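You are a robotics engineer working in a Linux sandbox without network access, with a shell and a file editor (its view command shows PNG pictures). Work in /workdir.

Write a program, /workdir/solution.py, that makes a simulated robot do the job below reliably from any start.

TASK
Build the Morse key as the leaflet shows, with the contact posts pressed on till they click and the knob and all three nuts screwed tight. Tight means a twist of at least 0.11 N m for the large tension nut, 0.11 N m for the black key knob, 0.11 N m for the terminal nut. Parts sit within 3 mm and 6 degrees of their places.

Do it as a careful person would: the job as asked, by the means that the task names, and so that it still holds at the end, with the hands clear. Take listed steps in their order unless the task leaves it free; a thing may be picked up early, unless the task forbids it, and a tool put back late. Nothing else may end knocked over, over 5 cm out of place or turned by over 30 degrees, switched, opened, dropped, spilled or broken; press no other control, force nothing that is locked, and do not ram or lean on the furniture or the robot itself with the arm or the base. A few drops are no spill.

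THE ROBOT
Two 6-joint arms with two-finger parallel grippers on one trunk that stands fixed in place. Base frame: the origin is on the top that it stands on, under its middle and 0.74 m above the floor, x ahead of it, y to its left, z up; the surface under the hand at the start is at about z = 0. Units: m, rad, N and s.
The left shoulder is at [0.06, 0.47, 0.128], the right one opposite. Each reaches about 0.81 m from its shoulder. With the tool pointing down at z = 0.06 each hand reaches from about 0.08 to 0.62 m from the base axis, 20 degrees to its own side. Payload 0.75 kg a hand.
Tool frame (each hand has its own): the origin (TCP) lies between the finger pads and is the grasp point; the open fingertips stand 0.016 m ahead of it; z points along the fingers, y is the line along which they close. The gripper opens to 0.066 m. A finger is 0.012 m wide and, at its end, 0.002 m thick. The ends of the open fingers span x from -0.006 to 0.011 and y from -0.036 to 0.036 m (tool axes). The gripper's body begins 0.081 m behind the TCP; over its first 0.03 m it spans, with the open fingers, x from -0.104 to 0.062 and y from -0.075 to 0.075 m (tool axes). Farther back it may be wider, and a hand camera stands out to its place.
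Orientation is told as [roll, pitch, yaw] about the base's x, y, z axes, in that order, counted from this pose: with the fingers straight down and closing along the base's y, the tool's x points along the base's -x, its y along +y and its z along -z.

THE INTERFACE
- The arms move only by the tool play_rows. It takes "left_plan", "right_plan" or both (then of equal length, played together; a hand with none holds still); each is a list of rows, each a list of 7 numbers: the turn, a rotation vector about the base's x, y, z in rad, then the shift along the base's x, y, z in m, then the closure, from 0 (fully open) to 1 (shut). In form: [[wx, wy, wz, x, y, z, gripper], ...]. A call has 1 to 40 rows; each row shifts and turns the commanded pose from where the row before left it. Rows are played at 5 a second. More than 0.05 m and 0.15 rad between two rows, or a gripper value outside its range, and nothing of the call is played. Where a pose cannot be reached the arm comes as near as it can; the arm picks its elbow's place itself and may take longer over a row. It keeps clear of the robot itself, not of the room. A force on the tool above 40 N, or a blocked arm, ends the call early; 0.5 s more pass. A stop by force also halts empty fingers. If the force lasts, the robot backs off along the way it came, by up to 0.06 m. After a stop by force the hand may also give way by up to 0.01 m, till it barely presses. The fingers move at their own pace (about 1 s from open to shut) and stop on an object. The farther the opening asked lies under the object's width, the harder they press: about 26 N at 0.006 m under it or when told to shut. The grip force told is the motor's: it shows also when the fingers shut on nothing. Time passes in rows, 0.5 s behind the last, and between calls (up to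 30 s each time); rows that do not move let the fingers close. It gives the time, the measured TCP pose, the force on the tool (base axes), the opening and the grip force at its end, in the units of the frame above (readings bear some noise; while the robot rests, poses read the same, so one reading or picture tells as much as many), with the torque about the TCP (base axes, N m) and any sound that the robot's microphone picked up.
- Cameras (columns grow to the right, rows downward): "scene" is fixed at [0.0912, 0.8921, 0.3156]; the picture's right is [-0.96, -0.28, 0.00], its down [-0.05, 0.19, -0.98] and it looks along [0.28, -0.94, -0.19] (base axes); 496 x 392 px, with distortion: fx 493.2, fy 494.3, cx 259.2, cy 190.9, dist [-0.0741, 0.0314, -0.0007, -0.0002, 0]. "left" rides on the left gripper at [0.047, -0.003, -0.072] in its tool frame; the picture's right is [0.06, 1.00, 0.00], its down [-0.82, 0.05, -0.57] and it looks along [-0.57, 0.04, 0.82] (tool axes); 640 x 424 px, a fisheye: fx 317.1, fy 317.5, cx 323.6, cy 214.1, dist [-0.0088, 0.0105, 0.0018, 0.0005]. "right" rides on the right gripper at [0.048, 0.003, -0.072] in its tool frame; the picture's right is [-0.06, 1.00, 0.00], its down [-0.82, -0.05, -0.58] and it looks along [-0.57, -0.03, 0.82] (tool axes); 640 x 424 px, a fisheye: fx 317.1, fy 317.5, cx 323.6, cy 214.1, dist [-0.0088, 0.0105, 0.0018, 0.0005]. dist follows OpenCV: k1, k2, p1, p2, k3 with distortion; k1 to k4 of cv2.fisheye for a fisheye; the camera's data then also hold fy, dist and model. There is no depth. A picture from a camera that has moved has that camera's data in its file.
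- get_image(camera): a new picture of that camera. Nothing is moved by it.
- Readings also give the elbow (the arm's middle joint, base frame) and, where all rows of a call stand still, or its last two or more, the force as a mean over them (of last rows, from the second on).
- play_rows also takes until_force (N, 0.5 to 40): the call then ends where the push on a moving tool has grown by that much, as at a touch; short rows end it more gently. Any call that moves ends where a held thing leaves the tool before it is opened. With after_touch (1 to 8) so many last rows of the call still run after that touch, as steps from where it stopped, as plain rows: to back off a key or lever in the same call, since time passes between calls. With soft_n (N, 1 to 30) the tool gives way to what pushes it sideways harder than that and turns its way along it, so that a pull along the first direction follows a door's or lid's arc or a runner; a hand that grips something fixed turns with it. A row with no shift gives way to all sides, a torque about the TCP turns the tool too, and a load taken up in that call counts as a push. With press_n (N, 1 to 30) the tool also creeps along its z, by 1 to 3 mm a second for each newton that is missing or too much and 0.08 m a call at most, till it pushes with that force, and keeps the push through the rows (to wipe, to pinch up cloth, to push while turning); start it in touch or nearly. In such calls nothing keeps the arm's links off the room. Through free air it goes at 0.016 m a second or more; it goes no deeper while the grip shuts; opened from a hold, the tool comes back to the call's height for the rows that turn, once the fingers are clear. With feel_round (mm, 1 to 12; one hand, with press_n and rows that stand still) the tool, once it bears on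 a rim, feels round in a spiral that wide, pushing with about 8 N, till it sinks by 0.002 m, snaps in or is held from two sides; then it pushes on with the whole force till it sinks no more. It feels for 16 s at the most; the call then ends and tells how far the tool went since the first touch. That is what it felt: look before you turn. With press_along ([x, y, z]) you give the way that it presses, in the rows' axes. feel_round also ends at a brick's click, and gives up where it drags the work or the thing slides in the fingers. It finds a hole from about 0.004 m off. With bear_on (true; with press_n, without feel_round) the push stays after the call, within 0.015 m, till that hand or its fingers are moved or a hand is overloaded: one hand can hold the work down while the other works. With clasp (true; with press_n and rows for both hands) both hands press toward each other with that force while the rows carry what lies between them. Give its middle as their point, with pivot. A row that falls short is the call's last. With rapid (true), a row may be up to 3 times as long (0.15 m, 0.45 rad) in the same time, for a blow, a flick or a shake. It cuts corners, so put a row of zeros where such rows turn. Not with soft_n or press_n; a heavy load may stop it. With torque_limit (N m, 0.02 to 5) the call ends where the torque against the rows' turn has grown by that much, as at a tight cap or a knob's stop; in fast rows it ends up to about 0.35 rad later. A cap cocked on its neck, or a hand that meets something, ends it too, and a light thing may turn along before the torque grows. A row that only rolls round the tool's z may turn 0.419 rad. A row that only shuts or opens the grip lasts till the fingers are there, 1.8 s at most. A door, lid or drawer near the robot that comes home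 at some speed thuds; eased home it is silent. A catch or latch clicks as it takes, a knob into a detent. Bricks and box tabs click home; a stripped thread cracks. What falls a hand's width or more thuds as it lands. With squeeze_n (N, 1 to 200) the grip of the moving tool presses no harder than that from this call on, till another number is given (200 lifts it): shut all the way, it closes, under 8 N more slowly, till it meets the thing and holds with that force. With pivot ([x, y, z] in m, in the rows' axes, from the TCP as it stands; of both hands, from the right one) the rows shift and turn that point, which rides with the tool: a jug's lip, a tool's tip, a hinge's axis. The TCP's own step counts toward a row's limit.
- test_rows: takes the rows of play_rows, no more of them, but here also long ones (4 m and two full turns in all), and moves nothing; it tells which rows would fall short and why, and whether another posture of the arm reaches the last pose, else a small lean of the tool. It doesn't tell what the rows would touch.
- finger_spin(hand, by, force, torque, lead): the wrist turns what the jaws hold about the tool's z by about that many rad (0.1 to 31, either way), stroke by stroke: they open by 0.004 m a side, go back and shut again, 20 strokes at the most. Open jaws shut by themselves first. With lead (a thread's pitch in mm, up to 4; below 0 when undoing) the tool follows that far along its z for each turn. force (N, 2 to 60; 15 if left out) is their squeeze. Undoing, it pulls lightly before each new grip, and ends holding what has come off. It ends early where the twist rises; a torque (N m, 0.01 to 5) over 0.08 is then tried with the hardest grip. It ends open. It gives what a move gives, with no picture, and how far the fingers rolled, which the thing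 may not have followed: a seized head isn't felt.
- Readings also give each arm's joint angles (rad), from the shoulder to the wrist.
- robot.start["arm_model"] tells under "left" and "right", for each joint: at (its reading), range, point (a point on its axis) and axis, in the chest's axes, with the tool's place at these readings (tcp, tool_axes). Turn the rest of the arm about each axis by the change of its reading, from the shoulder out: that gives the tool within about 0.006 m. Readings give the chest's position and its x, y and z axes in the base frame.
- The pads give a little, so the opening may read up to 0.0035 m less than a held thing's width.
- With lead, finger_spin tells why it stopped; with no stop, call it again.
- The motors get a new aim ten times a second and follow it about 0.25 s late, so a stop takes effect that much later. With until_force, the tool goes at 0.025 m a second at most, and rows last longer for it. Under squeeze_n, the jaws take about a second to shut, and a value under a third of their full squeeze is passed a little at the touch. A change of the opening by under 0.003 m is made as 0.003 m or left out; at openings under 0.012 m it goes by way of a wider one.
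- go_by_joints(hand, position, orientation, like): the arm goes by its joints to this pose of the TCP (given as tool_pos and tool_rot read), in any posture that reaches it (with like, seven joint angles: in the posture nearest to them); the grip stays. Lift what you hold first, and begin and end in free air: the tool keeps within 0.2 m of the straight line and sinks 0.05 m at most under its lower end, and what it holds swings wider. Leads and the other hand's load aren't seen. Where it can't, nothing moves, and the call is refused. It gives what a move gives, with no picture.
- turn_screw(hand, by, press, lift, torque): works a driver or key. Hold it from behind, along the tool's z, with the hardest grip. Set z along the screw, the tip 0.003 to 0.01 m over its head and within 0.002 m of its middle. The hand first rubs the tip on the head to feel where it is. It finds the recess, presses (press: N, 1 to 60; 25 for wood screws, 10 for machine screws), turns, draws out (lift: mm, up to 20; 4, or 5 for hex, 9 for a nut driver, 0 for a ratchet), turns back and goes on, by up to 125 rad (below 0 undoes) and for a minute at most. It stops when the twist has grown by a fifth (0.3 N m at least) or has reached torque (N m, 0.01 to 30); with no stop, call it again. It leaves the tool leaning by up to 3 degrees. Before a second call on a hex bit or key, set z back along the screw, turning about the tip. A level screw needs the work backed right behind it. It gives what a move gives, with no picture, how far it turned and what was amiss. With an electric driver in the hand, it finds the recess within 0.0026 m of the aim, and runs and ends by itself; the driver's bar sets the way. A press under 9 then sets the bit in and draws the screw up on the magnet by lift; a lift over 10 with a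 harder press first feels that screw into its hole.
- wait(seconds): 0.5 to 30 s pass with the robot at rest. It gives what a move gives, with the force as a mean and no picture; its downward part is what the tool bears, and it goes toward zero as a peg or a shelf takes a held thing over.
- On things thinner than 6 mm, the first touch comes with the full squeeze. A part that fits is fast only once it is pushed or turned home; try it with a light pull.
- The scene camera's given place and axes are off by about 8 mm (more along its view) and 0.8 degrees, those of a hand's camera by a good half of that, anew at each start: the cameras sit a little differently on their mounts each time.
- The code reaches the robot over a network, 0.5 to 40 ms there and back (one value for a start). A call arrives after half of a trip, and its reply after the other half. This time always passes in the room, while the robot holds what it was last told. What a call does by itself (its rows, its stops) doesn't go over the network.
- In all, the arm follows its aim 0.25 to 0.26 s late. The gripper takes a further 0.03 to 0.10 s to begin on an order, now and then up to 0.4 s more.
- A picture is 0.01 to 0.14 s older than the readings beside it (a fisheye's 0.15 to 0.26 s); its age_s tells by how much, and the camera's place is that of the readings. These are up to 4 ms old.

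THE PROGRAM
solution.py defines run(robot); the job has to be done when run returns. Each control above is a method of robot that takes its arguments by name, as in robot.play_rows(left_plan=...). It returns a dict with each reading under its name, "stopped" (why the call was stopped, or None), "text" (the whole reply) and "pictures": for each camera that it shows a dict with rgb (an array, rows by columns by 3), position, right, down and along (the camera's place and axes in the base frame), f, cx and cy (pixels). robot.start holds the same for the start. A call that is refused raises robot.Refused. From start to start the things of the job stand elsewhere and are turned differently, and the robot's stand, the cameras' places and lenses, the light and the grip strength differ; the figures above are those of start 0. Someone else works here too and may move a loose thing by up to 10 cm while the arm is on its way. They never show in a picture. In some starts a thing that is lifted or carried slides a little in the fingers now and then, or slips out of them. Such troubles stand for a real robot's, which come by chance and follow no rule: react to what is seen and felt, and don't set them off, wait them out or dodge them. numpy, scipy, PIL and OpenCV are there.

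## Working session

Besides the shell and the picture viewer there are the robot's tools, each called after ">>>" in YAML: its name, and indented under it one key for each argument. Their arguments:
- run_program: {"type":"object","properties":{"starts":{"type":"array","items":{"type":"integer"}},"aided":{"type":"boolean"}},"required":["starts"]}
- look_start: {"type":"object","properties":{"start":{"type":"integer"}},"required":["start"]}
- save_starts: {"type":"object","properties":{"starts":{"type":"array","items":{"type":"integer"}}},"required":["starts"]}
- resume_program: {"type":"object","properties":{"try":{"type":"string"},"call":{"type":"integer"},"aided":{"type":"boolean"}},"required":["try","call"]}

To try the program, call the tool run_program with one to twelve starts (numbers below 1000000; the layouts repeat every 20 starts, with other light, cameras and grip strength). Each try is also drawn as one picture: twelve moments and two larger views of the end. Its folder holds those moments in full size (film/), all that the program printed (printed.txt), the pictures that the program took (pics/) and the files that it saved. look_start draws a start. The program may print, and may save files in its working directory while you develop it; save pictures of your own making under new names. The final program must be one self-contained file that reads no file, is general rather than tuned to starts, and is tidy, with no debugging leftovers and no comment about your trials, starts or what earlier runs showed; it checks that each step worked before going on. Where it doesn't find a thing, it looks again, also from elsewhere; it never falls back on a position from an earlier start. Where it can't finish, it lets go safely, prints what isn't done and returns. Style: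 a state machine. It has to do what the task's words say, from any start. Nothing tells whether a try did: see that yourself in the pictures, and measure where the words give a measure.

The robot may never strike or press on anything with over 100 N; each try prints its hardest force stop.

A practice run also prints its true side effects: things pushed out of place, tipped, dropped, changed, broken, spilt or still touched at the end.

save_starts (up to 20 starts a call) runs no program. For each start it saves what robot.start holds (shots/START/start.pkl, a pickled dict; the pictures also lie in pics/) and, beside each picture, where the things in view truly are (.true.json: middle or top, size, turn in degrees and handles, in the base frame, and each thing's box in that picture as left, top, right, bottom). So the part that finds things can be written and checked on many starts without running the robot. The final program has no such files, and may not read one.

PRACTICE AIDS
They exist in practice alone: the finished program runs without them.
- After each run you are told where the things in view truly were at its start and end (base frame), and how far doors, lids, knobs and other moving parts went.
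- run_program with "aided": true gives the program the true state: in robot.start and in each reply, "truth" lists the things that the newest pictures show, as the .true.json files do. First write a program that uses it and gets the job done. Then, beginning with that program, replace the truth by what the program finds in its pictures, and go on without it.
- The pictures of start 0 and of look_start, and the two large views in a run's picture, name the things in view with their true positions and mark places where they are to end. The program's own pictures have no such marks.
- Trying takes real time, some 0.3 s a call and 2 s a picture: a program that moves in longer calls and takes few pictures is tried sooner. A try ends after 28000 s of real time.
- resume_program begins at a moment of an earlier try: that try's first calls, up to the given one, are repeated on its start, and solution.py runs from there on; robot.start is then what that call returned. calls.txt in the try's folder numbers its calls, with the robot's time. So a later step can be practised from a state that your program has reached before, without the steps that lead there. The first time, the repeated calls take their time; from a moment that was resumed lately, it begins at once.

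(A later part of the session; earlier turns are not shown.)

```bash
cd /workdir; ls src dev; wc -l src/*; cat src/l_job.py
```

```text
dev:
__pycache__
build.py
bundle.py
cal.py
calls.py
command.py
devlib.py
digest.py
ed.py
ends.py
exp.py
flips.py
harness.py
heldz.py
inserts.py
joints.py
kin0.py
kinfit.py
lib.py
mock.py
moves.py
names.py
percept.py
plans.py
plot.py
replay.py
reviews.py
screws.py
seg.sh
show.py
sn.py
stiff.py
tight.py
track.py
view.py
views.py
why.py

src:
a_basics.py
b_shapes.py
c_vision.py
d_arm.py
e_kit.py
f_hand.py
g_scene.py
h_parts.py
i_room.py
j_plan.py
k_bench.py
l_job.py
   111 src/a_basics.py
   104 src/b_shapes.py
   156 src/c_vision.py
    66 src/d_arm.py
   125 src/e_kit.py
   319 src/f_hand.py
    63 src/g_scene.py
   275 src/h_parts.py
   115 src/i_room.py
   194 src/j_plan.py
   161 src/k_bench.py
   492 src/l_job.py
  2181 total
# --------------------------------------------------------------------------
# The job
# --------------------------------------------------------------------------

SIDES = {"left": 1, "right": -1}
OVERVIEWS = [(0.27, 0.22, 0.28), (0.22, 0.18, 0.34), (0.33, 0.2, 0.24)]
# Where each hand surveys its half of the board: x, y, yaw and the fingers' opening.
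SURVEY = [(-0.13, 0.17, 0, OPEN), (-0.01, 0.17, 0, 0.04), (0.11, 0.17, 0, OPEN),
          (0, 0.07, -1.57, 0.02), (0, 0.19, -1.57, OPEN), (0, 0.31, -1.57, OPEN)]
SURVEY_SHIFTS = [(0, 0, 0.15), (0.02, 0.05, 0.13), (-0.02, -0.04, 0.17)]
MOST_SETBACKS, MOST_PASSES = 20, 14
TRIES_ASIDE = np.array([0 * X, 0 * X, X, -X, Y, -Y]) * 1.2 * MM
FINGERTIPS, SPINNING_PADS, TIGHTENING_PADS = np.array([(3.2, 0, 16), (0.7, 0, 12.5), (2, 0, 12.5)]) * MM
ON_SEAT = np.array([1.5 * DEG, 1.5 * DEG, 2 * DEG, 0.7 * MM, 0.7 * MM, 1.5 * MM])
ON_THREAD = np.array([0.5 * DEG, 0.5 * DEG, 0.5 * DEG, MM, MM, 0.3 * MM])
ADVANCE, STROKE, PIECE, FREE_MARGIN = 0.8 * MM / math.tau, 2.8, 0.41, 7.0
TIGHT, SEATED = 0.11, 0.07


class State(enum.Enum):
    (LOCATE, SURVEY, CHOOSE, INSPECT, PLAN, PICK, CARRY, SET_DOWN, INSERT, CHECK, PRESS, APPROACH, SCREW, TIGHTEN,
     FINISH, RECOVER, GIVE_UP, END) = range(18)


class Job:
    """The state machine: each state is a method that returns the next state."""

    def __init__(self, robot):
        self.robot, self.calibration = robot, Calibration()
        self.hands = [Hand(robot, side, self.calibration) for side in SIDES]
        self.bench = Bench(self.calibration, self.hands)
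        self.random = np.random.default_rng(0)
        self.state, self.surveys, self.overviews = State.LOCATE, 0, []
        self.hand = self.spot = self.move = self.held = self.trouble = None
        self.begin_step()

    def advance(self):
        if self.setbacks > MOST_SETBACKS and self.held is None:
            self.state = State.GIVE_UP
        try:
            self.state = getattr(self, self.state.name.lower())()
        except Exception as error:
            self.state = self.mishap(error)

    def mishap(self, error):
        """The state to go on with after a refused call or a failed computation."""
        if self.state in (State.FINISH, State.GIVE_UP):
            return State.END
        if self.state is State.RECOVER:
            self.held, self.setbacks = None, MOST_SETBACKS
        return self.setback(f"was held up by an error: {error}", State.RECOVER)

    def begin_step(self):
        self.setbacks = self.passes = self.misses = 0
        self.height, self.tight = None, False
        self.turned, self.free_twists, self.twists = 0.0, [], []
        for hand in self.hands:
            hand.clicked = False

    @property
    def done(self):
        return len(self.bench.fitted)

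    @property
    def step(self):
        return STEPS[self.done]

    @property
    def kind(self):
        return self.step.kind

    def wanted(self):
        return [step.kind for step in STEPS[self.done:]]

    def on_pin(self):
        """The pose of the part once it has been put on its pin."""
        return shifted(self.bench.seat(self.step), Z * self.height)

    def goal(self):
        """Where the part in hand is to go."""
        return self.bench.seat(self.step) @ self.move.goal if self.move.purpose == FIT else self.move.goal

    def clicked(self):
        return any(hand.clicked for hand in self.hands)

    def planner(self):
        return Planner(self.hands, self.bench.terrain(self.spot), self.kind, self.bench.seat(self.step), self.step.rise)

    def setback(self, trouble, state):
        self.trouble, self.setbacks = f"the {self.kind.name} {trouble}", self.setbacks + 1
        return state

    def note_part(self, T):
        """Keep in mind where the part now is; with None, that it lies nowhere."""
        self.bench.spots = [spot for spot in self.bench.spots if spot is not self.spot]
        self.spot = None if T is None else Spot.of_part(self.kind, T)
        self.bench.spots += [self.spot] if self.spot else []

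    def park(self, hand):
        place = self.calibration.robot() @ pose((0.27, SIDES[hand.side] * 0.42, 0.2), tool_axes())
        if norm(hand.tool[:3, 3] - place[:3, 3]) > 0.03:
            travel(hand, place, self.bench.terrain())

    def use(self, hand):
        """Work with this hand from now on; the other gets out of the way."""
        if hand is not self.hand:
            self.park(self.hands[1 - self.hands.index(hand)])
        self.hand = hand
        return hand

    def hover(self, point, gap, rolls):
        """Bring the hand that reaches a point best upright over it, its last joint at the roomiest of these rolls."""
        terrain, options = self.bench.terrain(self.spot), []
        for hand in self.hands:
            tools = np.array([upright_tool(hand, point, roll) for roll in rolls]) @ pose(-PADS)
            costs = hand.strain(tools) + terrain.crowding(tools, *hand_points(gap)) + (hand is not self.hand)
            options.append((costs.min(), hand, tools[costs.argmin()]))
        _, hand, tool = min(options, key=lambda option: option[0])
        self.use(hand).aim_gap(gap)
        travel(hand, shifted(tool, Z * 0.016), self.bench.terrain())
        return hand

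    def look_at(self, centre, wish, distance, hands):
        terrain = self.bench.terrain()
        hand, tool = outlook(hands, terrain, centre, wish, distance, self.hand)
        self.use(hand).aim_gap(OPEN)
        travel(hand, tool, terrain)
        return self.bench.study(hand.picture())

    def follow_lever(self, view, part):
        if self.kind in (PLATE, KNOB):
            self.bench.follow_lever(view, [(self.kind.shape, part)])

    def look_at_held(self):
        """Measure the part in the fingers and its seat from one picture; tells whether the part was made out."""
        view = self.hand.picture()
        support, held = self.hand.fit_held(view, self.kind, self.held)
        if support > 0.33:
            self.held = held
        self.bench.study(view, [(self.kind.shape, self.hand.tool @ self.held)])
        if self.move.purpose == FIT:
            self.follow_lever(view, self.hand.tool @ self.held)
        return support > 0.33

    def let_go(self, clearance=0.0):
        """Open the fingers and draw them back over the part and over what it sits on."""
        self.hand.relax()
        self.hand.grip(self.move.width + NARROW)
        self.held = None
        self.hand.back_off(max(0.025, clearance))

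    # ---- Finding things

    def locate(self):
        """Find the board from high above, and each camera's place on its hand."""
        x, y, z = OVERVIEWS[self.setbacks % len(OVERVIEWS)]
        self.calibration.begin((0, 0, 0))
        for hand in sorted(self.hands, key=lambda hand: SIDES[hand.side] * hand.told[1, 3]):
            travel(hand, pose((x, SIDES[hand.side] * y, z), tool_axes()), Terrain([]))
        self.overviews = [hand.picture() for hand in self.hands]
        for hand, view in zip(self.hands, self.overviews):
            hand.fit_mount([view])
            view.camera = hand.tool @ hand.mount
            hand.mask_fingers(view)
        self.calibration.begin(locate_board(self.overviews))
        if not all([register(view) for view in self.overviews]):
            return self.setback("has no place, as the board was not found", State.LOCATE)
        self.bench.furnish()
        return State.SURVEY

    def survey(self):
        """Look over the whole table and take stock of the loose parts."""
        dx, dy, height = SURVEY_SHIFTS[self.surveys % len(SURVEY_SHIFTS)]
        terrain, views = self.bench.terrain(), list(self.overviews)
        for hand in sorted(self.hands, key=lambda hand: hand is not self.hand):
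            side = SIDES[self.use(hand).side]
            for x, y, yaw, gap in SURVEY:
                hand.aim_gap(gap)
                travel(hand, pose((x + dx, side * (y + dy), height), tool_axes(side * yaw)), terrain)
                views.append(hand.picture())
            if self.overviews:
                hand.fit_mount([view for view in views if view.hand is hand], (12, 6, 3))
        for view in views:
            view.hand.mask_fingers(view)
        for view in views * (2 if self.overviews else 1):
            register(view, self.bench.mounted())
        if self.overviews:
            self.bench.leaflet = find_leaflet(views)
        for view in views:
            self.bench.paint(view)
        self.bench.stray = self.kind if self.surveys else None
        self.bench.take_stock(views, set(self.wanted()))
        self.surveys, self.overviews = self.surveys + 1, []
        return State.CHOOSE

    def choose(self):
        if self.done == len(STEPS):
            return State.FINISH
        found = [spot for spot in self.bench.assign(self.wanted()) if spot and spot.kind is self.kind]
        self.spot = max(found, key=lambda spot: (spot.inspected, spot.fits[self.kind][0]), default=None)
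        if self.spot is None:
            return self.setback("was not found", State.SURVEY if self.height is None else State.CHECK)
        return State.PLAN if self.spot.inspected else State.INSPECT

    def inspect(self):
        """Make sure what the chosen thing is and how it lies, from close by and from two sides."""
        spot, views = self.spot, []
        distance = 0.056 + 0.8 * max(0, self.kind.radius - 0.02)
        across = heading(spot.direction + (math.pi / 2 if self.kind is LEVER else 0.5 * self.setbacks))
        for way in (1, -1):
            hands = [self.hand] if views else self.hands
            views.append(self.look_at(spot.centre, way * across + 1.1 * Z, distance, hands))
        if not self.bench.review(spot, views, set(self.wanted()), max(LEAST_SCORE, SURE_SCORE - 0.03 * self.setbacks)):
            self.note_part(None)
        return State.CHOOSE

    # ---- Moving a part

    def plan(self):
        self.passes += 1
        whim = lambda count: self.random.exponential(0.7 * self.setbacks, count)
        self.move = self.planner().plan(self.spot.pose, whim)
        if self.move.hand is None or self.passes > MOST_PASSES:
            self.spot.inspected = False
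            return self.setback("could not be brought to its place", State.CHOOSE)
        return State.PICK

    def pick(self):
        move, kind = self.move, self.kind
        hand = self.use(move.hand)
        hand.aim_gap(move.width + move.gap)
        self.spot.inspected = False
        if not travel(hand, backed_off(move.part @ move.hold, 0.03), self.bench.terrain()):
            return self.setback("could not be reached", State.CHOOSE)
        score, part = confirm(self.bench.study(hand.picture()), kind, move.part)
        if score < LEAST_SCORE:
            return self.setback("was not where it had been seen", State.CHOOSE)
        grasp = part @ move.hold
        hand.drive(hand.line(backed_off(grasp, 0.004), 0.009))
        if hand.settle(grasp, PADS, across=0.7 * MM, height=0.7 * MM, tilt=1.2 * DEG) < 3.5 * MM:
            hand.grip(0)
        if not hand.holds(move.width):
            hand.grip(move.width + move.gap)
            hand.back_off(0.03)
            return self.setback("could not be gripped", State.CHOOSE)
        self.held, self.height, self.misses = between_fingers(kind, inverse(hand.tool) @ part), None, 0
        self.note_part(None)
        hand.back_off(0.015)
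        return State.CARRY

    def carry(self):
        """Bring the part over its goal; if it sits otherwise in the fingers than planned, plan anew."""
        hand, move = self.hand, self.move
        over = shifted(self.goal() @ inverse(self.held), Z * (0.012 + self.step.rise * (move.purpose == FIT)))
        load = apply(self.held, self.kind.points)
        arrived = hand.holds(move.width) and travel(hand, over, self.bench.terrain(), load)
        if not hand.holds(move.width):
            self.held = None
            hand.back_off(0.02)
            return self.setback("slipped from the fingers", State.SURVEY)
        seen = self.look_at_held()
        change = step_between(pose(PADS), self.held @ move.hold @ pose(PADS))
        if move.purpose == FIT and not (seen and arrived):
            return self.reroute("could not be lined up over its pin", False)
        if (norm(change[:3]) > 7 * DEG or norm(change[3:]) > 0.004 or not arrived) and self.setbacks <= MOST_SETBACKS:
            return self.reroute("slid in the fingers", seen)
        return State.INSERT if move.purpose == FIT else State.SET_DOWN

    def reroute(self, trouble, may_fit):
        """Find another goal for the part in hand; if there is none, it goes back where it was."""
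        move = self.move._replace(hold=inverse(self.held))
        self.move = self.planner().plan_on(move, may_fit)
        if self.move.hand is None:
            self.move = move._replace(goal=move.part, purpose=LAY)
        return self.setback(trouble, State.CARRY)

    def set_down(self):
        hand, goal = self.hand, self.goal()
        tool = goal @ inverse(self.held)
        hand.drive(hand.line(shifted(tool, Z * 0.004), 0.005))
        hand.settle(shifted(tool, Z * 0.003), PADS, across=2 * MM, height=1.5 * MM, tilt=1.2 * DEG, tries=3)
        hand.lower(shifted(tool, -Z * MM), 0.002, 0.002)
        shift = (hand.tool @ self.held - goal)[:3, 3] * (1, 1, 0)
        self.let_go()
        self.note_part(shifted(goal, shift + Z * (BOARD_TOP - apply(goal, self.kind.shape.corners)[:, 2].min())))
        self.spot.inspected = self.move.purpose == STAND and not self.setbacks
        return State.CHOOSE

    # ---- Fitting a part

    def insert(self):
        """Set the part's hole over the pin's tip, enter it, and lower the part to its seat or to the thread."""
        hand, step = self.hand, self.step
        aside = hand.tool[:3, :3] @ TRIES_ASIDE[self.misses % len(TRIES_ASIDE)] * (1, 1, 0)
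        tool_at = lambda height: shifted(self.goal() @ inverse(self.held), aside + Z * height)
        hand.drive(hand.line(tool_at(step.rise + 0.004), 0.005))
        hand.settle(tool_at(step.rise + 0.003), self.held[:3, 3], across=MM, height=1.5 * MM, tries=3)
        self.look_at_held()
        hand.settle(tool_at(step.rise + 0.0025), self.held[:3, 3], height=1.2 * MM)
        hand.lower(tool_at(step.rise - 0.004), 0.002, 0.002)
        for radius in (0.003, 0.0045):
            if not hand.stopped and hand.above(tool_at(step.rise)) > -2 * MM:
                hand.stir(radius, 1.5 * MM)
        entered = hand.above(tool_at(step.rise)) < -2 * MM
        if entered:
            pace, sway = (MM, 4.5 * DEG) if self.kind is LEVER else (4 * MM, 0)
            hand.lower(tool_at(step.thread - 0.5 * MM), 0.006, pace, sway)
        self.calibration.doubt_base()
        if not entered and hand.holds(self.kind.width):
            self.misses += 1
            hand.drive(hand.line(tool_at(step.rise + 0.008), 0.005))
            self.look_at_held()
            if self.misses >= len(TRIES_ASIDE) or self.setbacks > MOST_SETBACKS:
                return self.reroute("did not go onto its pin", False)
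            return self.setback("did not go onto its pin", State.INSERT)
        self.height, self.turned = step.thread, 0.0
        self.note_part(self.on_pin())
        if self.kind is POST and hand.holds(POST.width):
            self.bear_down(tool_at(0), 0.012)
        self.let_go(step.rise - step.thread - self.kind.heights[0] + 0.016)
        return State.CHECK

    def sight(self, around):
        """The edges' support and the pose of the part on its pin, from one picture taken aslant."""
        kind, expected = self.kind, self.on_pin()
        toward_camera = unit((self.hand.tool @ self.hand.mount - expected)[:3, 3] * (1, 1, 0))
        wish = about(2, around) @ (expected[:3, 1] if kind is LEVER else toward_camera) + Z
        hands = self.hands if around else [self.hand]
        view = self.look_at(apply(expected, kind.middle), wish, 0.06 + 0.5 * kind.radius, hands)
        self.follow_lever(view, expected)
        seat = self.bench.seat(self.step)
        starts = [self.on_pin()] + [shifted(seat, Z * height) for height in np.arange(0, self.step.rise + 0.003, 0.003)]
        if kind is LEVER:
            starts += [seat @ pose(Z * 0.009, about(1, pitch * DEG)) for pitch in (-13, 13)]
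        trials = [fit_part([view], kind, start, ON_SEAT, (7, 3), self.bench.mounted()) for start in starts]
        part, _, support = max(trials, key=lambda trial: trial[2] + 0.08 * (trial is trials[0]))
        return support, part

    def check(self):
        """See how the part sits on its pin, in doubt from a second side too, and go on with what it still needs."""
        step, kind = self.step, self.kind
        self.note_part(self.on_pin())
        support, part = self.sight(0.9 * self.setbacks * (kind is not LEVER))
        if support < 0.5 or abs(part[2, 3] - self.on_pin()[2, 3]) > 2 * MM:
            support, part = max((support, part), self.sight(2.2), key=lambda sighting: sighting[0])
        if support < 0.4:
            self.note_part(None)
            return self.setback("was not seen on its pin", State.SURVEY)
        if abs(part[2, 3] - self.on_pin()[2, 3]) > 2 * MM:
            self.height, self.tight = max(0.0, part[2, 3] - self.bench.seat(step)[2, 3]), False
        self.note_part(part)
        if kind is POST and not self.clicked():
            return self.setback("did not click", State.PRESS)
        if step.thread and not self.tight:
            return State.APPROACH
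        if self.height > 2.5 * MM:
            return self.setback("does not sit down on its seat", State.PLAN)
        self.note_part(None)
        self.bench.add_fitted(step, part)
        self.begin_step()
        return State.CHOOSE

    def press(self):
        """Press the post home with the shut fingertips."""
        hand = self.hover(apply(self.on_pin(), Z * (POST.height + 0.003)), 0, (-2, -1, 0, 1, 2))
        self.bench.study(hand.picture())
        top = shifted(hand.tool, apply(self.on_pin(), Z * POST.height) - apply(hand.tool, FINGERTIPS))
        hand.drive(hand.line(shifted(top, Z * 0.007), 0.006))
        hand.settle(shifted(top, Z * 0.005), FINGERTIPS, height=1.5 * MM)
        hand.lower(top, pace=0.002)
        self.bear_down(top, 0.021)
        hand.relax()
        hand.back_off(0.025)
        return State.CHECK

    def bear_down(self, home, most):
        """Push ever harder and then stir a little, till the post clicks or the fingers slide off."""
        stir = np.diff([0 * X] + [0.003 * heading(k * math.pi / 3) for k in range(7)] + [0 * X], axis=0)
        for shift in [-Z * 0.003] * round(most / 0.003) + list(stir):
            if not (self.clicked() or self.hand.stopped or self.hand.above(home) < -0.003):
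                self.hand.push(shift)
        self.calibration.doubt_base()

    # ---- Screwing

    def approach(self):
        self.hover(apply(self.on_pin(), Z * self.kind.heights[0]), self.kind.width + ROOMY, [-STROKE])
        return State.SCREW

    def take_hold(self, roll, pads):
        """Grip the threaded part at this point of the pads, with the wrist's last joint at roll."""
        hand, kind = self.hand, self.kind
        hand.roll(roll - hand.q[5])
        view = self.bench.study(hand.picture())
        self.follow_lever(view, self.on_pin())
        part, _, support = fit_part([view], kind, self.on_pin(), ON_THREAD, (10, 5, 3), self.bench.mounted())
        grip = apply(part if support > 0.35 else self.on_pin(), Z * kind.heights[0])
        tool = upright_tool(hand, grip, roll) @ pose(-pads)
        if hand.settle(tool, pads, across=0.6 * MM, tilt=1.2 * DEG) > 2.5 * MM:
            hand.settle(tool, pads, across=MM, height=2 * MM, tilt=2 * DEG)
        miss = apply(tool, pads) - apply(hand.tool, pads)
        if norm(miss[:2]) < 2.2 * MM and abs(miss[2]) < 3 * MM:
            hand.grip(0)
        self.calibration.doubt_base()
        return hand.holds(kind.width, 1.9 * MM)

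    def release(self):
        self.hand.grip(self.kind.width + ROOMY)
        self.hand.relax()

    def stop_screwing(self, trouble):
        self.release()
        self.hand.back_off(0.025)
        return self.setback(trouble, State.CHECK)

    def screw(self):
        """One stroke: at one go where the thread surely runs free, else in pieces, feeling for the seat."""
        hand, thread, seated = self.hand, self.step.thread, False
        if self.turned > thread / ADVANCE + 3 * math.tau:
            self.turned -= 2 * math.tau
            return self.stop_screwing("did not come to its seat")
        if not self.take_hold(-STROKE, SPINNING_PADS):
            return self.stop_screwing("could not be gripped for screwing")
        if self.height > thread - ADVANCE * math.tau:
            hand.lower(shifted(hand.tool, -Z * (0.002 + max(0, self.height - thread))))
        while hand.q[5] < STROKE - 0.1 and not (seated or hand.stopped) and hand.holds(self.kind.width):
            by = min(STROKE - hand.q[5], max(PIECE, thread / ADVANCE - FREE_MARGIN - self.turned))
            hand.roll(by)
            self.turned += by
            self.height = max(0.0, min(self.height, thread) - ADVANCE * by)
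            self.twists = [hand.twist - np.median(self.free_twists) if len(self.free_twists) > 1 else 0.0]
            seated = self.twists[0] > SEATED
            if not seated:
                self.free_twists.append(hand.twist)
        if hand.stopped:
            return self.stop_screwing("jammed")
        self.release()
        return State.TIGHTEN if seated else State.SCREW

    def tighten(self):
        """One short stroke with a fresh grip. The twist reads unsteadily, so its second highest reading counts."""
        hand = self.hand
        if not self.take_hold(min(hand.q[5], STROKE - PIECE), TIGHTENING_PADS):
            return self.stop_screwing("could not be gripped for tightening")
        hand.roll(PIECE)
        self.turned += PIECE
        self.twists.append(hand.twist - np.median(self.free_twists))
        self.release()
        strokes, twist = len(self.twists) - 1, sorted(self.twists)[-2]
        if strokes > 1 and twist < SEATED:
            return State.SCREW
        self.tight = strokes > 1 and twist > TIGHT + np.interp(strokes, (2, 3, 9), (0.1, 0.04, 0))
        if self.tight:
            self.height = 0.0
            hand.back_off(0.025)
            return State.CHECK
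        return State.TIGHTEN if strokes < 12 else self.stop_screwing("could not be made tight")

    # ---- Ending

    def finish(self):
        self.park(self.hand)
        print("The Morse key is built.")
        return State.END

    def recover(self):
        """Put a held part down right where it is, draw the hand back and look round afresh."""
        hand = self.hand
        if self.held is not None:
            points = apply(hand.tool @ self.held, self.kind.points)
            hand.lower(shifted(hand.tool, Z * (self.bench.terrain().under(points) - points[:, 2]).max()))
            self.let_go()
        elif hand is not None:
            hand.grip(hand.gap + NARROW)
            hand.back_off(0.03)
        if self.bench.room is None:
            return State.LOCATE
        return State.SURVEY if self.height is None else State.CHECK

    def give_up(self):
        """Draw the hands away, which hold nothing by now, and tell what is left."""
        print(f"Not done: {', '.join(kind.name for kind in self.wanted())} ({self.trouble}).")
        if self.hand is not None:
            self.hand.back_off(0.03)
            self.park(self.hand)
        return State.END


def run(robot):
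    job = Job(robot)
    while job.state is not State.END:
        job.advance()
```

```bash
cd /workdir; cat src/f_hand.py; cat src/a_basics.py
```

```text
# --------------------------------------------------------------------------
# Where the hands truly are: a filter over the arms' errors, fed by pictures of the kit
# --------------------------------------------------------------------------

ROBOT_PLACE, BASE_PLACE = slice(0, 3), slice(3, 6)
OFFSETS, SHIFT, BENDS, TIP, LOCAL = slice(0, 6), slice(6, 9), slice(9, 11), slice(11, 14), slice(14, 20)
LOCAL_SPREAD = np.r_[[0.18 * DEG] * 3, [0.6 * MM] * 3]
ARM_SPREAD = np.r_[np.array([1.0, 1.2, 1.5, 2.0, 2.5, 2.5]) * DEG, [1.5 * MM] * 3, 0.001, 0.004, [MM] * 3, LOCAL_SPREAD]
BASE_SPREAD = np.array([2.5 * MM, 2.5 * MM, 1.5 * DEG])
LOCAL_RANGE = 0.6


class Calibration:
    """The places of robot and base on the board, and each arm's joint offsets, bending, fingertip and local error."""

    def __init__(self):
        self.own = {"left": 6 + np.arange(20), "right": 26 + np.arange(20)}
        self.seen_at = {"left": np.zeros(6), "right": np.zeros(6)}
        self.begin((0, 0, 0))

    def begin(self, board):
        """Start afresh from the board's rough place in the robot's frame."""
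        self.numbers = np.r_[inverse(flat_pose(board))[:2, 3], -board[2], np.zeros(3 + 2 * len(ARM_SPREAD))]
        self.cover = np.diag(np.square(np.r_[25 * MM, 25 * MM, 3 * DEG, BASE_SPREAD, ARM_SPREAD, ARM_SPREAD]))

    def robot(self):
        return flat_pose(self.numbers[ROBOT_PLACE])

    def base(self):
        return flat_pose(self.numbers[BASE_PLACE])

    def doubt_base(self):
        """Base and board stand loose, so any touch may have shifted them."""
        self.cover[:6, :6] += np.diag(np.r_[BASE_SPREAD / 6, BASE_SPREAD] ** 2)

    def nearness(self, hand, q):
        return math.exp(-norm(q - self.seen_at[hand.side]) / LOCAL_RANGE)

    def true_angles(self, hand, q):
        own = self.numbers[self.own[hand.side]]
        true = q + own[OFFSETS]
        true[..., 1:3] += own[BENDS] * hand.arm.loads(q)
        return true

    def tool(self, hand, q):
        own = self.numbers[self.own[hand.side]]
        T = self.robot() @ shifted(hand.arm.forward(self.true_angles(hand, q))[0], own[SHIFT]) @ pose(own[TIP])
        return moved(T, own[LOCAL] * self.nearness(hand, q))

    def rough_angles(self, hand, T):
        """The joint readings for one pose or many, leaving the local error aside."""
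        own = self.numbers[self.own[hand.side]]
        true = hand.arm.backward(shifted(inverse(self.robot()) @ T @ pose(-own[TIP]), -own[SHIFT]))
        return 2 * true - self.true_angles(hand, true)

    def angles(self, hand, T):
        """The joint readings at which the tool truly has this pose."""
        local = self.numbers[self.own[hand.side]][LOCAL] * self.nearness(hand, self.rough_angles(hand, T))
        return self.rough_angles(hand, moved(T, -local))

    def expect(self, hand, q):
        """Carry the local error over to this posture; return how tool and base depend on all numbers."""
        own = self.own[hand.side]
        keep = np.ones(len(self.numbers))
        keep[own[LOCAL]] = share = self.nearness(hand, q)
        self.numbers *= keep
        self.cover *= np.outer(keep, keep)
        self.cover[own[LOCAL], own[LOCAL]] += (1.02 - share ** 2) * LOCAL_SPREAD ** 2
        self.seen_at[hand.side] = q
        R = self.robot()[:3, :3]
        T, J = hand.arm.forward(self.true_angles(hand, q))
        J = np.vstack([R @ J[:3], R @ J[3:]])
        H = np.zeros((9, len(self.numbers)))
        H[3:5, :2], H[:6, 2], H[6:, BASE_PLACE] = np.eye(2), np.r_[Z, np.cross(Z, R @ T[:3, 3])], np.eye(3)
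        shifts = np.eye(6)[:, 3:] @ R
        H[:6, own] = np.c_[J, shifts, J[:, 1:3] * hand.arm.loads(q), shifts @ T[:3, :3], np.eye(6)]
        return H

    def learn(self, H, step, cover):
        """Take in that tool and base lay by step from where they were expected, known to within cover."""
        expected = H @ self.cover @ H.T
        gain = self.cover @ H.T @ np.linalg.inv(expected)
        self.numbers += gain @ step
        self.cover -= gain @ (expected - cover) @ gain.T
        self.cover = (self.cover + self.cover.T) / 2


# --------------------------------------------------------------------------
# A hand: moving it in spite of its joints' friction, and its camera
# --------------------------------------------------------------------------

OPEN = 0.066
ROW_TURN, ROW_ROLL, ROW_SHIFT, MOST_ROWS = 0.145, 0.41, 0.045, 40
JITTER = np.array([1, 2, 2, 1.8, 3, 3]) * 1e-3
PADS = np.array([1.5, 0, 13]) * MM
HELD_SPREAD = np.r_[np.array([1.5, 4, 1.5]) * DEG, np.array([0.6, 0.7, 0.6, 2, 1.5]) * MM]
TOUCH = 12.0
JOINT_CHOICES = [np.flatnonzero([n >> j & 1 for j in range(6)]) for n in range(64)]


def backed_off(tool, by):
    """The tool drawn back as nearly upward as it can go while the fingers slide past what lies between them."""
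    closing = tool[..., :3, 1]
    return shifted(tool, by * unit(Z - closing * closing[..., 2:]))


class Hand:
    def __init__(self, robot, side, calibration):
        self.robot, self.side, self.calibration = robot, side, calibration
        self.arm = Arm(robot.start, side)
        self.slack = np.zeros(6)
        self.closure, self.white, self.clicked, self.resting = 0.0, None, False, True
        self.read(robot.start)
        self.mount = inverse(self.told) @ View(robot.start["pictures"][side]).told

    def listen(self, reply):
        self.clicked |= bool(re.search("heard:.*(click|snap)", reply.get("text", "")))
        return reply

    def read(self, reply):
        get = lambda name: reply[f"{self.side}_{name}"]
        self.stopped, self.gap, self.lift = reply.get("stopped"), get("finger_gap"), get("ft_force")[2]
        self.told = pose(get("tool_pos"), Rotation.from_euler("xyz", get("tool_rot")).as_matrix() @ TOOL_DOWN)
        self.twist = -np.array(get("torque")) @ self.told[:3, 2]
        coarse = self.arm.angles(get("joint angles"))
        T, J = self.arm.forward(coarse)
        weighted = J.T * np.array([1, 1, 1, 60, 60, 60])
        self.q = coarse + np.linalg.solve(weighted @ J + 0.3 * np.eye(6), weighted @ step_between(T, self.told))

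    @property
    def tool(self):
        return self.calibration.tool(self, self.q)

    def angles(self, T):
        return self.calibration.angles(self, T)

    def play(self, aims):
        """Play the rows between successive aims of the joints."""
        poses = [self.arm.forward(aim)[0] for aim in aims]
        rows = []
        for a, b in zip(poses, poses[1:]):
            step = step_between(a, b)
            rolling = norm(np.cross(step[:3], a[:3, 2])) < 1e-6 and norm(step[3:]) < 1e-6
            most_turn = ROW_ROLL if rolling else ROW_TURN
            count = math.ceil(max(norm(step[:3]) / most_turn, norm(step[3:]) / ROW_SHIFT, 1e-9))
            rows += [[float(x) for x in step / count] + [self.closure]] * count
        for first in range(0, len(rows), MOST_ROWS):
            self.read(self.listen(self.robot.play_rows(**{f"{self.side}_plan": rows[first:first + MOST_ROWS]})))
            if self.stopped:
                break
        self.resting = not self.stopped and norm(np.array(rows)[-2:, :6]) < 1e-6

    def drive(self, path, rest=1, take_up=1.0, touching=False):
        """Follow a path of joint readings; a moving joint's aim leads by its friction, an idle one's is centred.

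        Where the tool is touching, what it falls short by is kept in mind as a push. Tells whether it ran to the end.
        """
        began = last = self.q
        aims = [last + self.arm.sag(last) + self.slack]
        for q in path:
            slack = take_up * np.clip((q - last) / 3e-4, -1, 1) * self.arm.play(q)
            aims.append(q + self.arm.sag(q) + slack)
            last = q
        self.play(aims + [aims[-1]] * rest)
        self.slack = slack + last - self.q
        if self.stopped:
            self.slack = -self.arm.sag(self.q)
        elif not touching and self.lift < TOUCH:
            play, way = self.arm.play(self.q), np.sign(self.q - began)
            if len(path) > 1:
                way = np.where(way == np.sign(last - path[-2]), way, 0)
            trust = np.clip(np.abs(self.q - began) / JITTER / 4 - 0.2, 0, 0.8) * np.abs(way)
            self.slack = (1 - trust) * np.clip(self.slack, -play, play) + trust * way * play
        return not self.stopped

    def strain(self, tools):
        """How awkward each of these tool poses is for the arm; infinite where it cannot take it."""
        q = self.calibration.rough_angles(self, tools)
        bent = self.calibration.true_angles(self, q)[..., 2] > LOWEST_ANGLES[2]
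        possible = bent & ((q > LOWEST_ANGLES) & (q < HIGHEST_ANGLES)).all(-1)
        excess = np.stack([(0.95 - q[..., 2]) / 0.13, (0.7 - q[..., 4]) / 0.35, (q[..., 4] - 1.8) / 0.25,
                           np.abs(q[..., 3]) / 1.6, np.abs(q[..., 5]) / 5])
        return np.where(possible, np.square(excess.clip(0)).sum(0), np.inf)

    def correction(self, goal, point, tolerance):
        """The small joint step toward a pose that least suffers from friction, and the error it is to mend."""
        T = self.tool
        arm = T[:3, :3] @ point
        error = np.r_[step_between(T, goal)[:3], apply(goal, point) - apply(T, point)] / tolerance
        R = self.calibration.robot()[:3, :3]
        J = self.arm.forward(self.calibration.true_angles(self, self.q))[1]
        J = np.vstack([R @ J[:3], R @ J[3:] - skew(arm) @ R @ J[:3]]) / tolerance[:, None]
        play, best = self.arm.play(self.q), (np.inf, None)
        for joints in JOINT_CHOICES:
            step, effects = np.zeros(6), J[:, joints].T
            step[joints] = np.linalg.solve(effects @ effects.T + 50 * np.eye(len(joints)), effects @ error)
            doubt = (0.8 * JITTER + 0.08 * np.abs(np.sign(step) * play - self.slack)) * (step != 0)
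            cost = np.square(J @ step - error).sum() + np.square(J * doubt).sum()
            if cost < best[0] and (len(joints) or np.abs(error).max() < 1):
                best = (cost, step)
        return best[1], error

    def settle(self, goal, point, across=0.5 * MM, height=1.0 * MM, tilt=0.8 * DEG, tries=7):
        """Bring a point that rides with the tool onto its place in the goal pose; returns how far off it stays."""
        tolerance = np.array([tilt, tilt, tilt, across, across, height])
        for _ in range(tries):
            step, error = self.correction(goal, point, tolerance)
            if np.abs(error).max() < 1:
                break
            self.drive([self.q + (0.7 if np.abs(error).max() < 3 else 1) * step], take_up=0.9)
            if self.stopped or self.lift > TOUCH + 2:
                self.relax()
                break
        return norm(apply(goal, point) - apply(self.tool, point))

    def line(self, goal, pace=0.02):
        """Joint readings along the straight way to a pose."""
        start = self.tool
        step = step_between(start, goal)
        count = math.ceil(max(norm(step[3:]) / pace, norm(step[:3]) / (3 * pace), 1e-9))
        return [self.angles(moved(start, step * (k + 1) / count)) for k in range(count)]

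    def above(self, goal):
        return self.tool[2, 3] - goal[2, 3]

    def offset(self, changes):
        """Lead the joints' aims through these changes, whatever push they hold already."""
        aims = self.q + self.arm.sag(self.q) + self.slack + np.vstack([np.zeros(6), changes])
        self.play(aims)
        self.slack = (self.q if self.stopped else aims[-1]) - self.q - self.arm.sag(self.q)

    def push(self, *shifts):
        self.offset([self.angles(shifted(self.tool, shift)) - self.angles(self.tool) for shift in shifts])

    def stir(self, radius, sink):
        """Lead the aim once round a level circle while it sinks."""
        self.push(*[radius * heading(k * math.pi / 5) - Z * sink * k / 10 for k in range(11)], -Z * sink)

    def roll(self, by):
        self.offset(np.outer(np.linspace(0, by, math.ceil(abs(by) / ROW_ROLL + 1e-9) + 1)[1:], np.eye(6)[5]))

    def lower(self, goal, push=0.0, pace=0.004, sway=0.0):
        """Go straight down to a pose, rolling to and fro by sway; if the tool is held up, aim up to push deeper."""
        path = np.array(self.line(goal, pace))
        to_go = np.arange(len(path))[::-1]
        path[:, 5] += sway * np.sin(to_go * math.pi / 3) * np.minimum(1, to_go / 6)
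        self.drive(path, touching=True)
        for _ in range(round(push / (2 * MM))):
            if not self.stopped and self.above(goal) > MM:
                self.push(-Z * 2 * MM)

    def relax(self):
        self.drive([self.q])

    def back_off(self, by):
        self.drive(self.line(backed_off(self.tool, by), 0.012))

    def aim_gap(self, gap):
        self.closure = float(np.clip(1 - gap / OPEN, 0, 1))

    def pause(self):
        self.offset(np.zeros(6))

    def grip(self, gap):
        self.aim_gap(gap)
        self.pause()

    def holds(self, width, give=0.0045):
        return self.closure == 1 and -give < self.gap - width < 0.0025

    def finger_poses(self, gap):
        """The fingers' shapes with their poses in the camera's frame."""
        return [(FINGERS[side], inverse(self.mount) @ pose(Y * side * gap / 2)) for side in (-1, 1)]

    def picture(self):
        """Pictures lag behind the readings, so the hand has to be at rest for one."""
        if not self.resting:
            self.pause()
        view = View(self.listen(self.robot.get_image(camera=self.side))["pictures"][self.side])
        view.camera = self.tool @ self.mount
        view.hand, view.q, view.gap = self, self.q, self.gap
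        return view

    def mask_fingers(self, view):
        for shape, local in self.finger_poses(view.gap):
            for solid in shape.solids:
                outline = cv2.convexHull(np.round(view.pixels(apply(local, solid.edges[:, 0]))).astype(np.int32))
                cv2.fillConvexPoly(view.free, outline, 0)
        view.free = cv2.erode(view.free, np.ones((5, 5), np.uint8))

    def fit_mount(self, views, spans=(45, 20, 8, 3)):
        """Find the camera's true place on the hand from the fingers' outlines."""
        cases = [(view, FINGERS[side], pose(Y * side * view.gap / 2)) for view in views for side in (-1, 1)]
        points = FINGERS[1].edges[:, 0]
        blade = (np.arange(len(points)) < len(FINGERS[1].solids[0].edges)) & (points[:, 2] > -0.045)
        chosen = blade & ((points[:, 0] < 0) | (points[:, 2] > -0.026))
        place = lambda x: [inverse(moved(self.mount, x)) @ finger for _, _, finger in cases]
        probe = lambda poses, span: [Probes(view, shape, local, span, darker_inside, chosen=chosen)
                                     for (view, shape, _), local in zip(cases, poses)]
        step, _, support = adjust(probe, place, np.zeros(6), np.r_[[0.5 * DEG] * 3, [5 * MM] * 3], spans)
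        self.mount = moved(self.mount, step)
        return np.concatenate(support).mean()

    def fit_held(self, view, kind, held):
        """The edges' support and the pose of the held part in the tool's frame; it may have slid down or swung."""
        pads, camera, fingers = pose(PADS), inverse(self.mount), self.finger_poses(view.gap)
        down, sight = -self.tool[2, :3] * (1, 0, 1), unit(apply(held, kind.middle) - self.mount[:3, 3])
        moved_by = lambda x: shifted(moved(pads, x[:6]), x[6] * down) @ inverse(pads) @ held
        place = lambda x: [camera @ shifted(moved_by(x), x[7] * sight)]
        probe = lambda poses, span: [Probes(view, kind.shape, poses[0], span, any_contrast, fingers)]
        best = (-1.0, held)
        for swing, slide in [(0, 0), (0, 4), (15, 0), (-15, 0), (15, 4), (-15, 4), (32, 2), (-32, 2)]:
            start = np.r_[Y * swing * DEG, 0, 0, 0, slide * MM, 0]
            step, _, support = adjust(probe, place, start, HELD_SPREAD, (14, 8, 4))
            score = support[0].sum() / (len(support[0]) + 3) - 0.04 * bool(swing or slide)
            best = max(best, (score, moved_by(step)), key=lambda option: option[0])
            if best[0] > 0.58:
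                break
        return best
import collections
import enum
import itertools
import math
import re

import cv2
import numpy as np
from scipy import ndimage
from scipy.optimize import linear_sum_assignment
from scipy.spatial.transform import Rotation

# --------------------------------------------------------------------------
# Poses (4 x 4 matrices, metres and radians)
# --------------------------------------------------------------------------

MM = 0.001
DEG = math.pi / 180
X, Y, Z = np.eye(3)
TOOL_DOWN = np.diag([-1.0, 1.0, -1.0])


def norm(v):
    return float(np.linalg.norm(v))


def unit(v):
    v = np.asarray(v, float)
    return v / (np.linalg.norm(v, axis=-1, keepdims=True) + 1e-12)


def skew(v):
    return np.array([[0, -v[2], v[1]], [v[2], 0, -v[0]], [-v[1], v[0], 0]])


def turn(w):
    """Rotation matrix of a rotation vector."""
    return cv2.Rodrigues(np.asarray(w, float))[0]


def about(axis, angle):
    """The rotation about a coordinate axis, for one angle or many."""
    i, j = (axis + 1) % 3, (axis + 2) % 3
    R = np.zeros(np.shape(angle) + (3, 3))
    R[..., axis, axis] = 1
    R[..., i, i] = R[..., j, j] = np.cos(angle)
    R[..., j, i] = np.sin(angle)
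    R[..., i, j] = -R[..., j, i]
    return R


def turn_vector(R):
    return Rotation.from_matrix(R).as_rotvec()


def angle_between(a, b):
    return math.acos(max(-1.0, min(1.0, float(unit(a) @ unit(b)))))


def turn_onto(a, b):
    """The least rotation that takes direction a onto direction b."""
    axis = np.cross(a, b)
    if norm(axis) < 1e-9:
        axis = np.cross(a, X if abs(a[0]) < 0.9 else Y)
    return turn(unit(axis) * angle_between(a, b))


def pose(p=(0, 0, 0), R=np.eye(3)):
    """One pose or many."""
    T = np.zeros(np.broadcast_shapes(np.shape(p)[:-1], R.shape[:-2]) + (4, 4))
    T[..., :3, :3], T[..., :3, 3], T[..., 3, 3] = R, p, 1
    return T


def flat_pose(place):
    """The pose for x, y and a turn about z."""
    return pose((place[0], place[1], 0), about(2, place[2]))


def inverse(T):
    back = np.swapaxes(T[..., :3, :3], -1, -2)
    return pose(-(back @ T[..., :3, 3:])[..., 0], back)


def apply(T, points):
    return np.asarray(points, float) @ T[:3, :3].T + T[:3, 3]


def moved(T, step):
    """T turned about its own origin by step[:3] and shifted by step[3:]."""
    return pose(T[..., :3, 3] + step[3:], turn(step[:3]) @ T[..., :3, :3])


def shifted(T, shift):
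    return pose(T[..., :3, 3] + shift, T[..., :3, :3])


def step_between(A, B):
    """The step for which moved(A, step) is B."""
    return np.r_[turn_vector(B[:3, :3] @ A[:3, :3].T), B[:3, 3] - A[:3, 3]]


def heading(angle):
    return np.array([math.cos(angle), math.sin(angle), 0.0])


def tool_axes(yaw=0.0, lean=0.0):
    """Fingers down, closing line level; a lean above 0 lowers the camera's side."""
    return about(2, yaw) @ about(1, -lean) @ TOOL_DOWN
```

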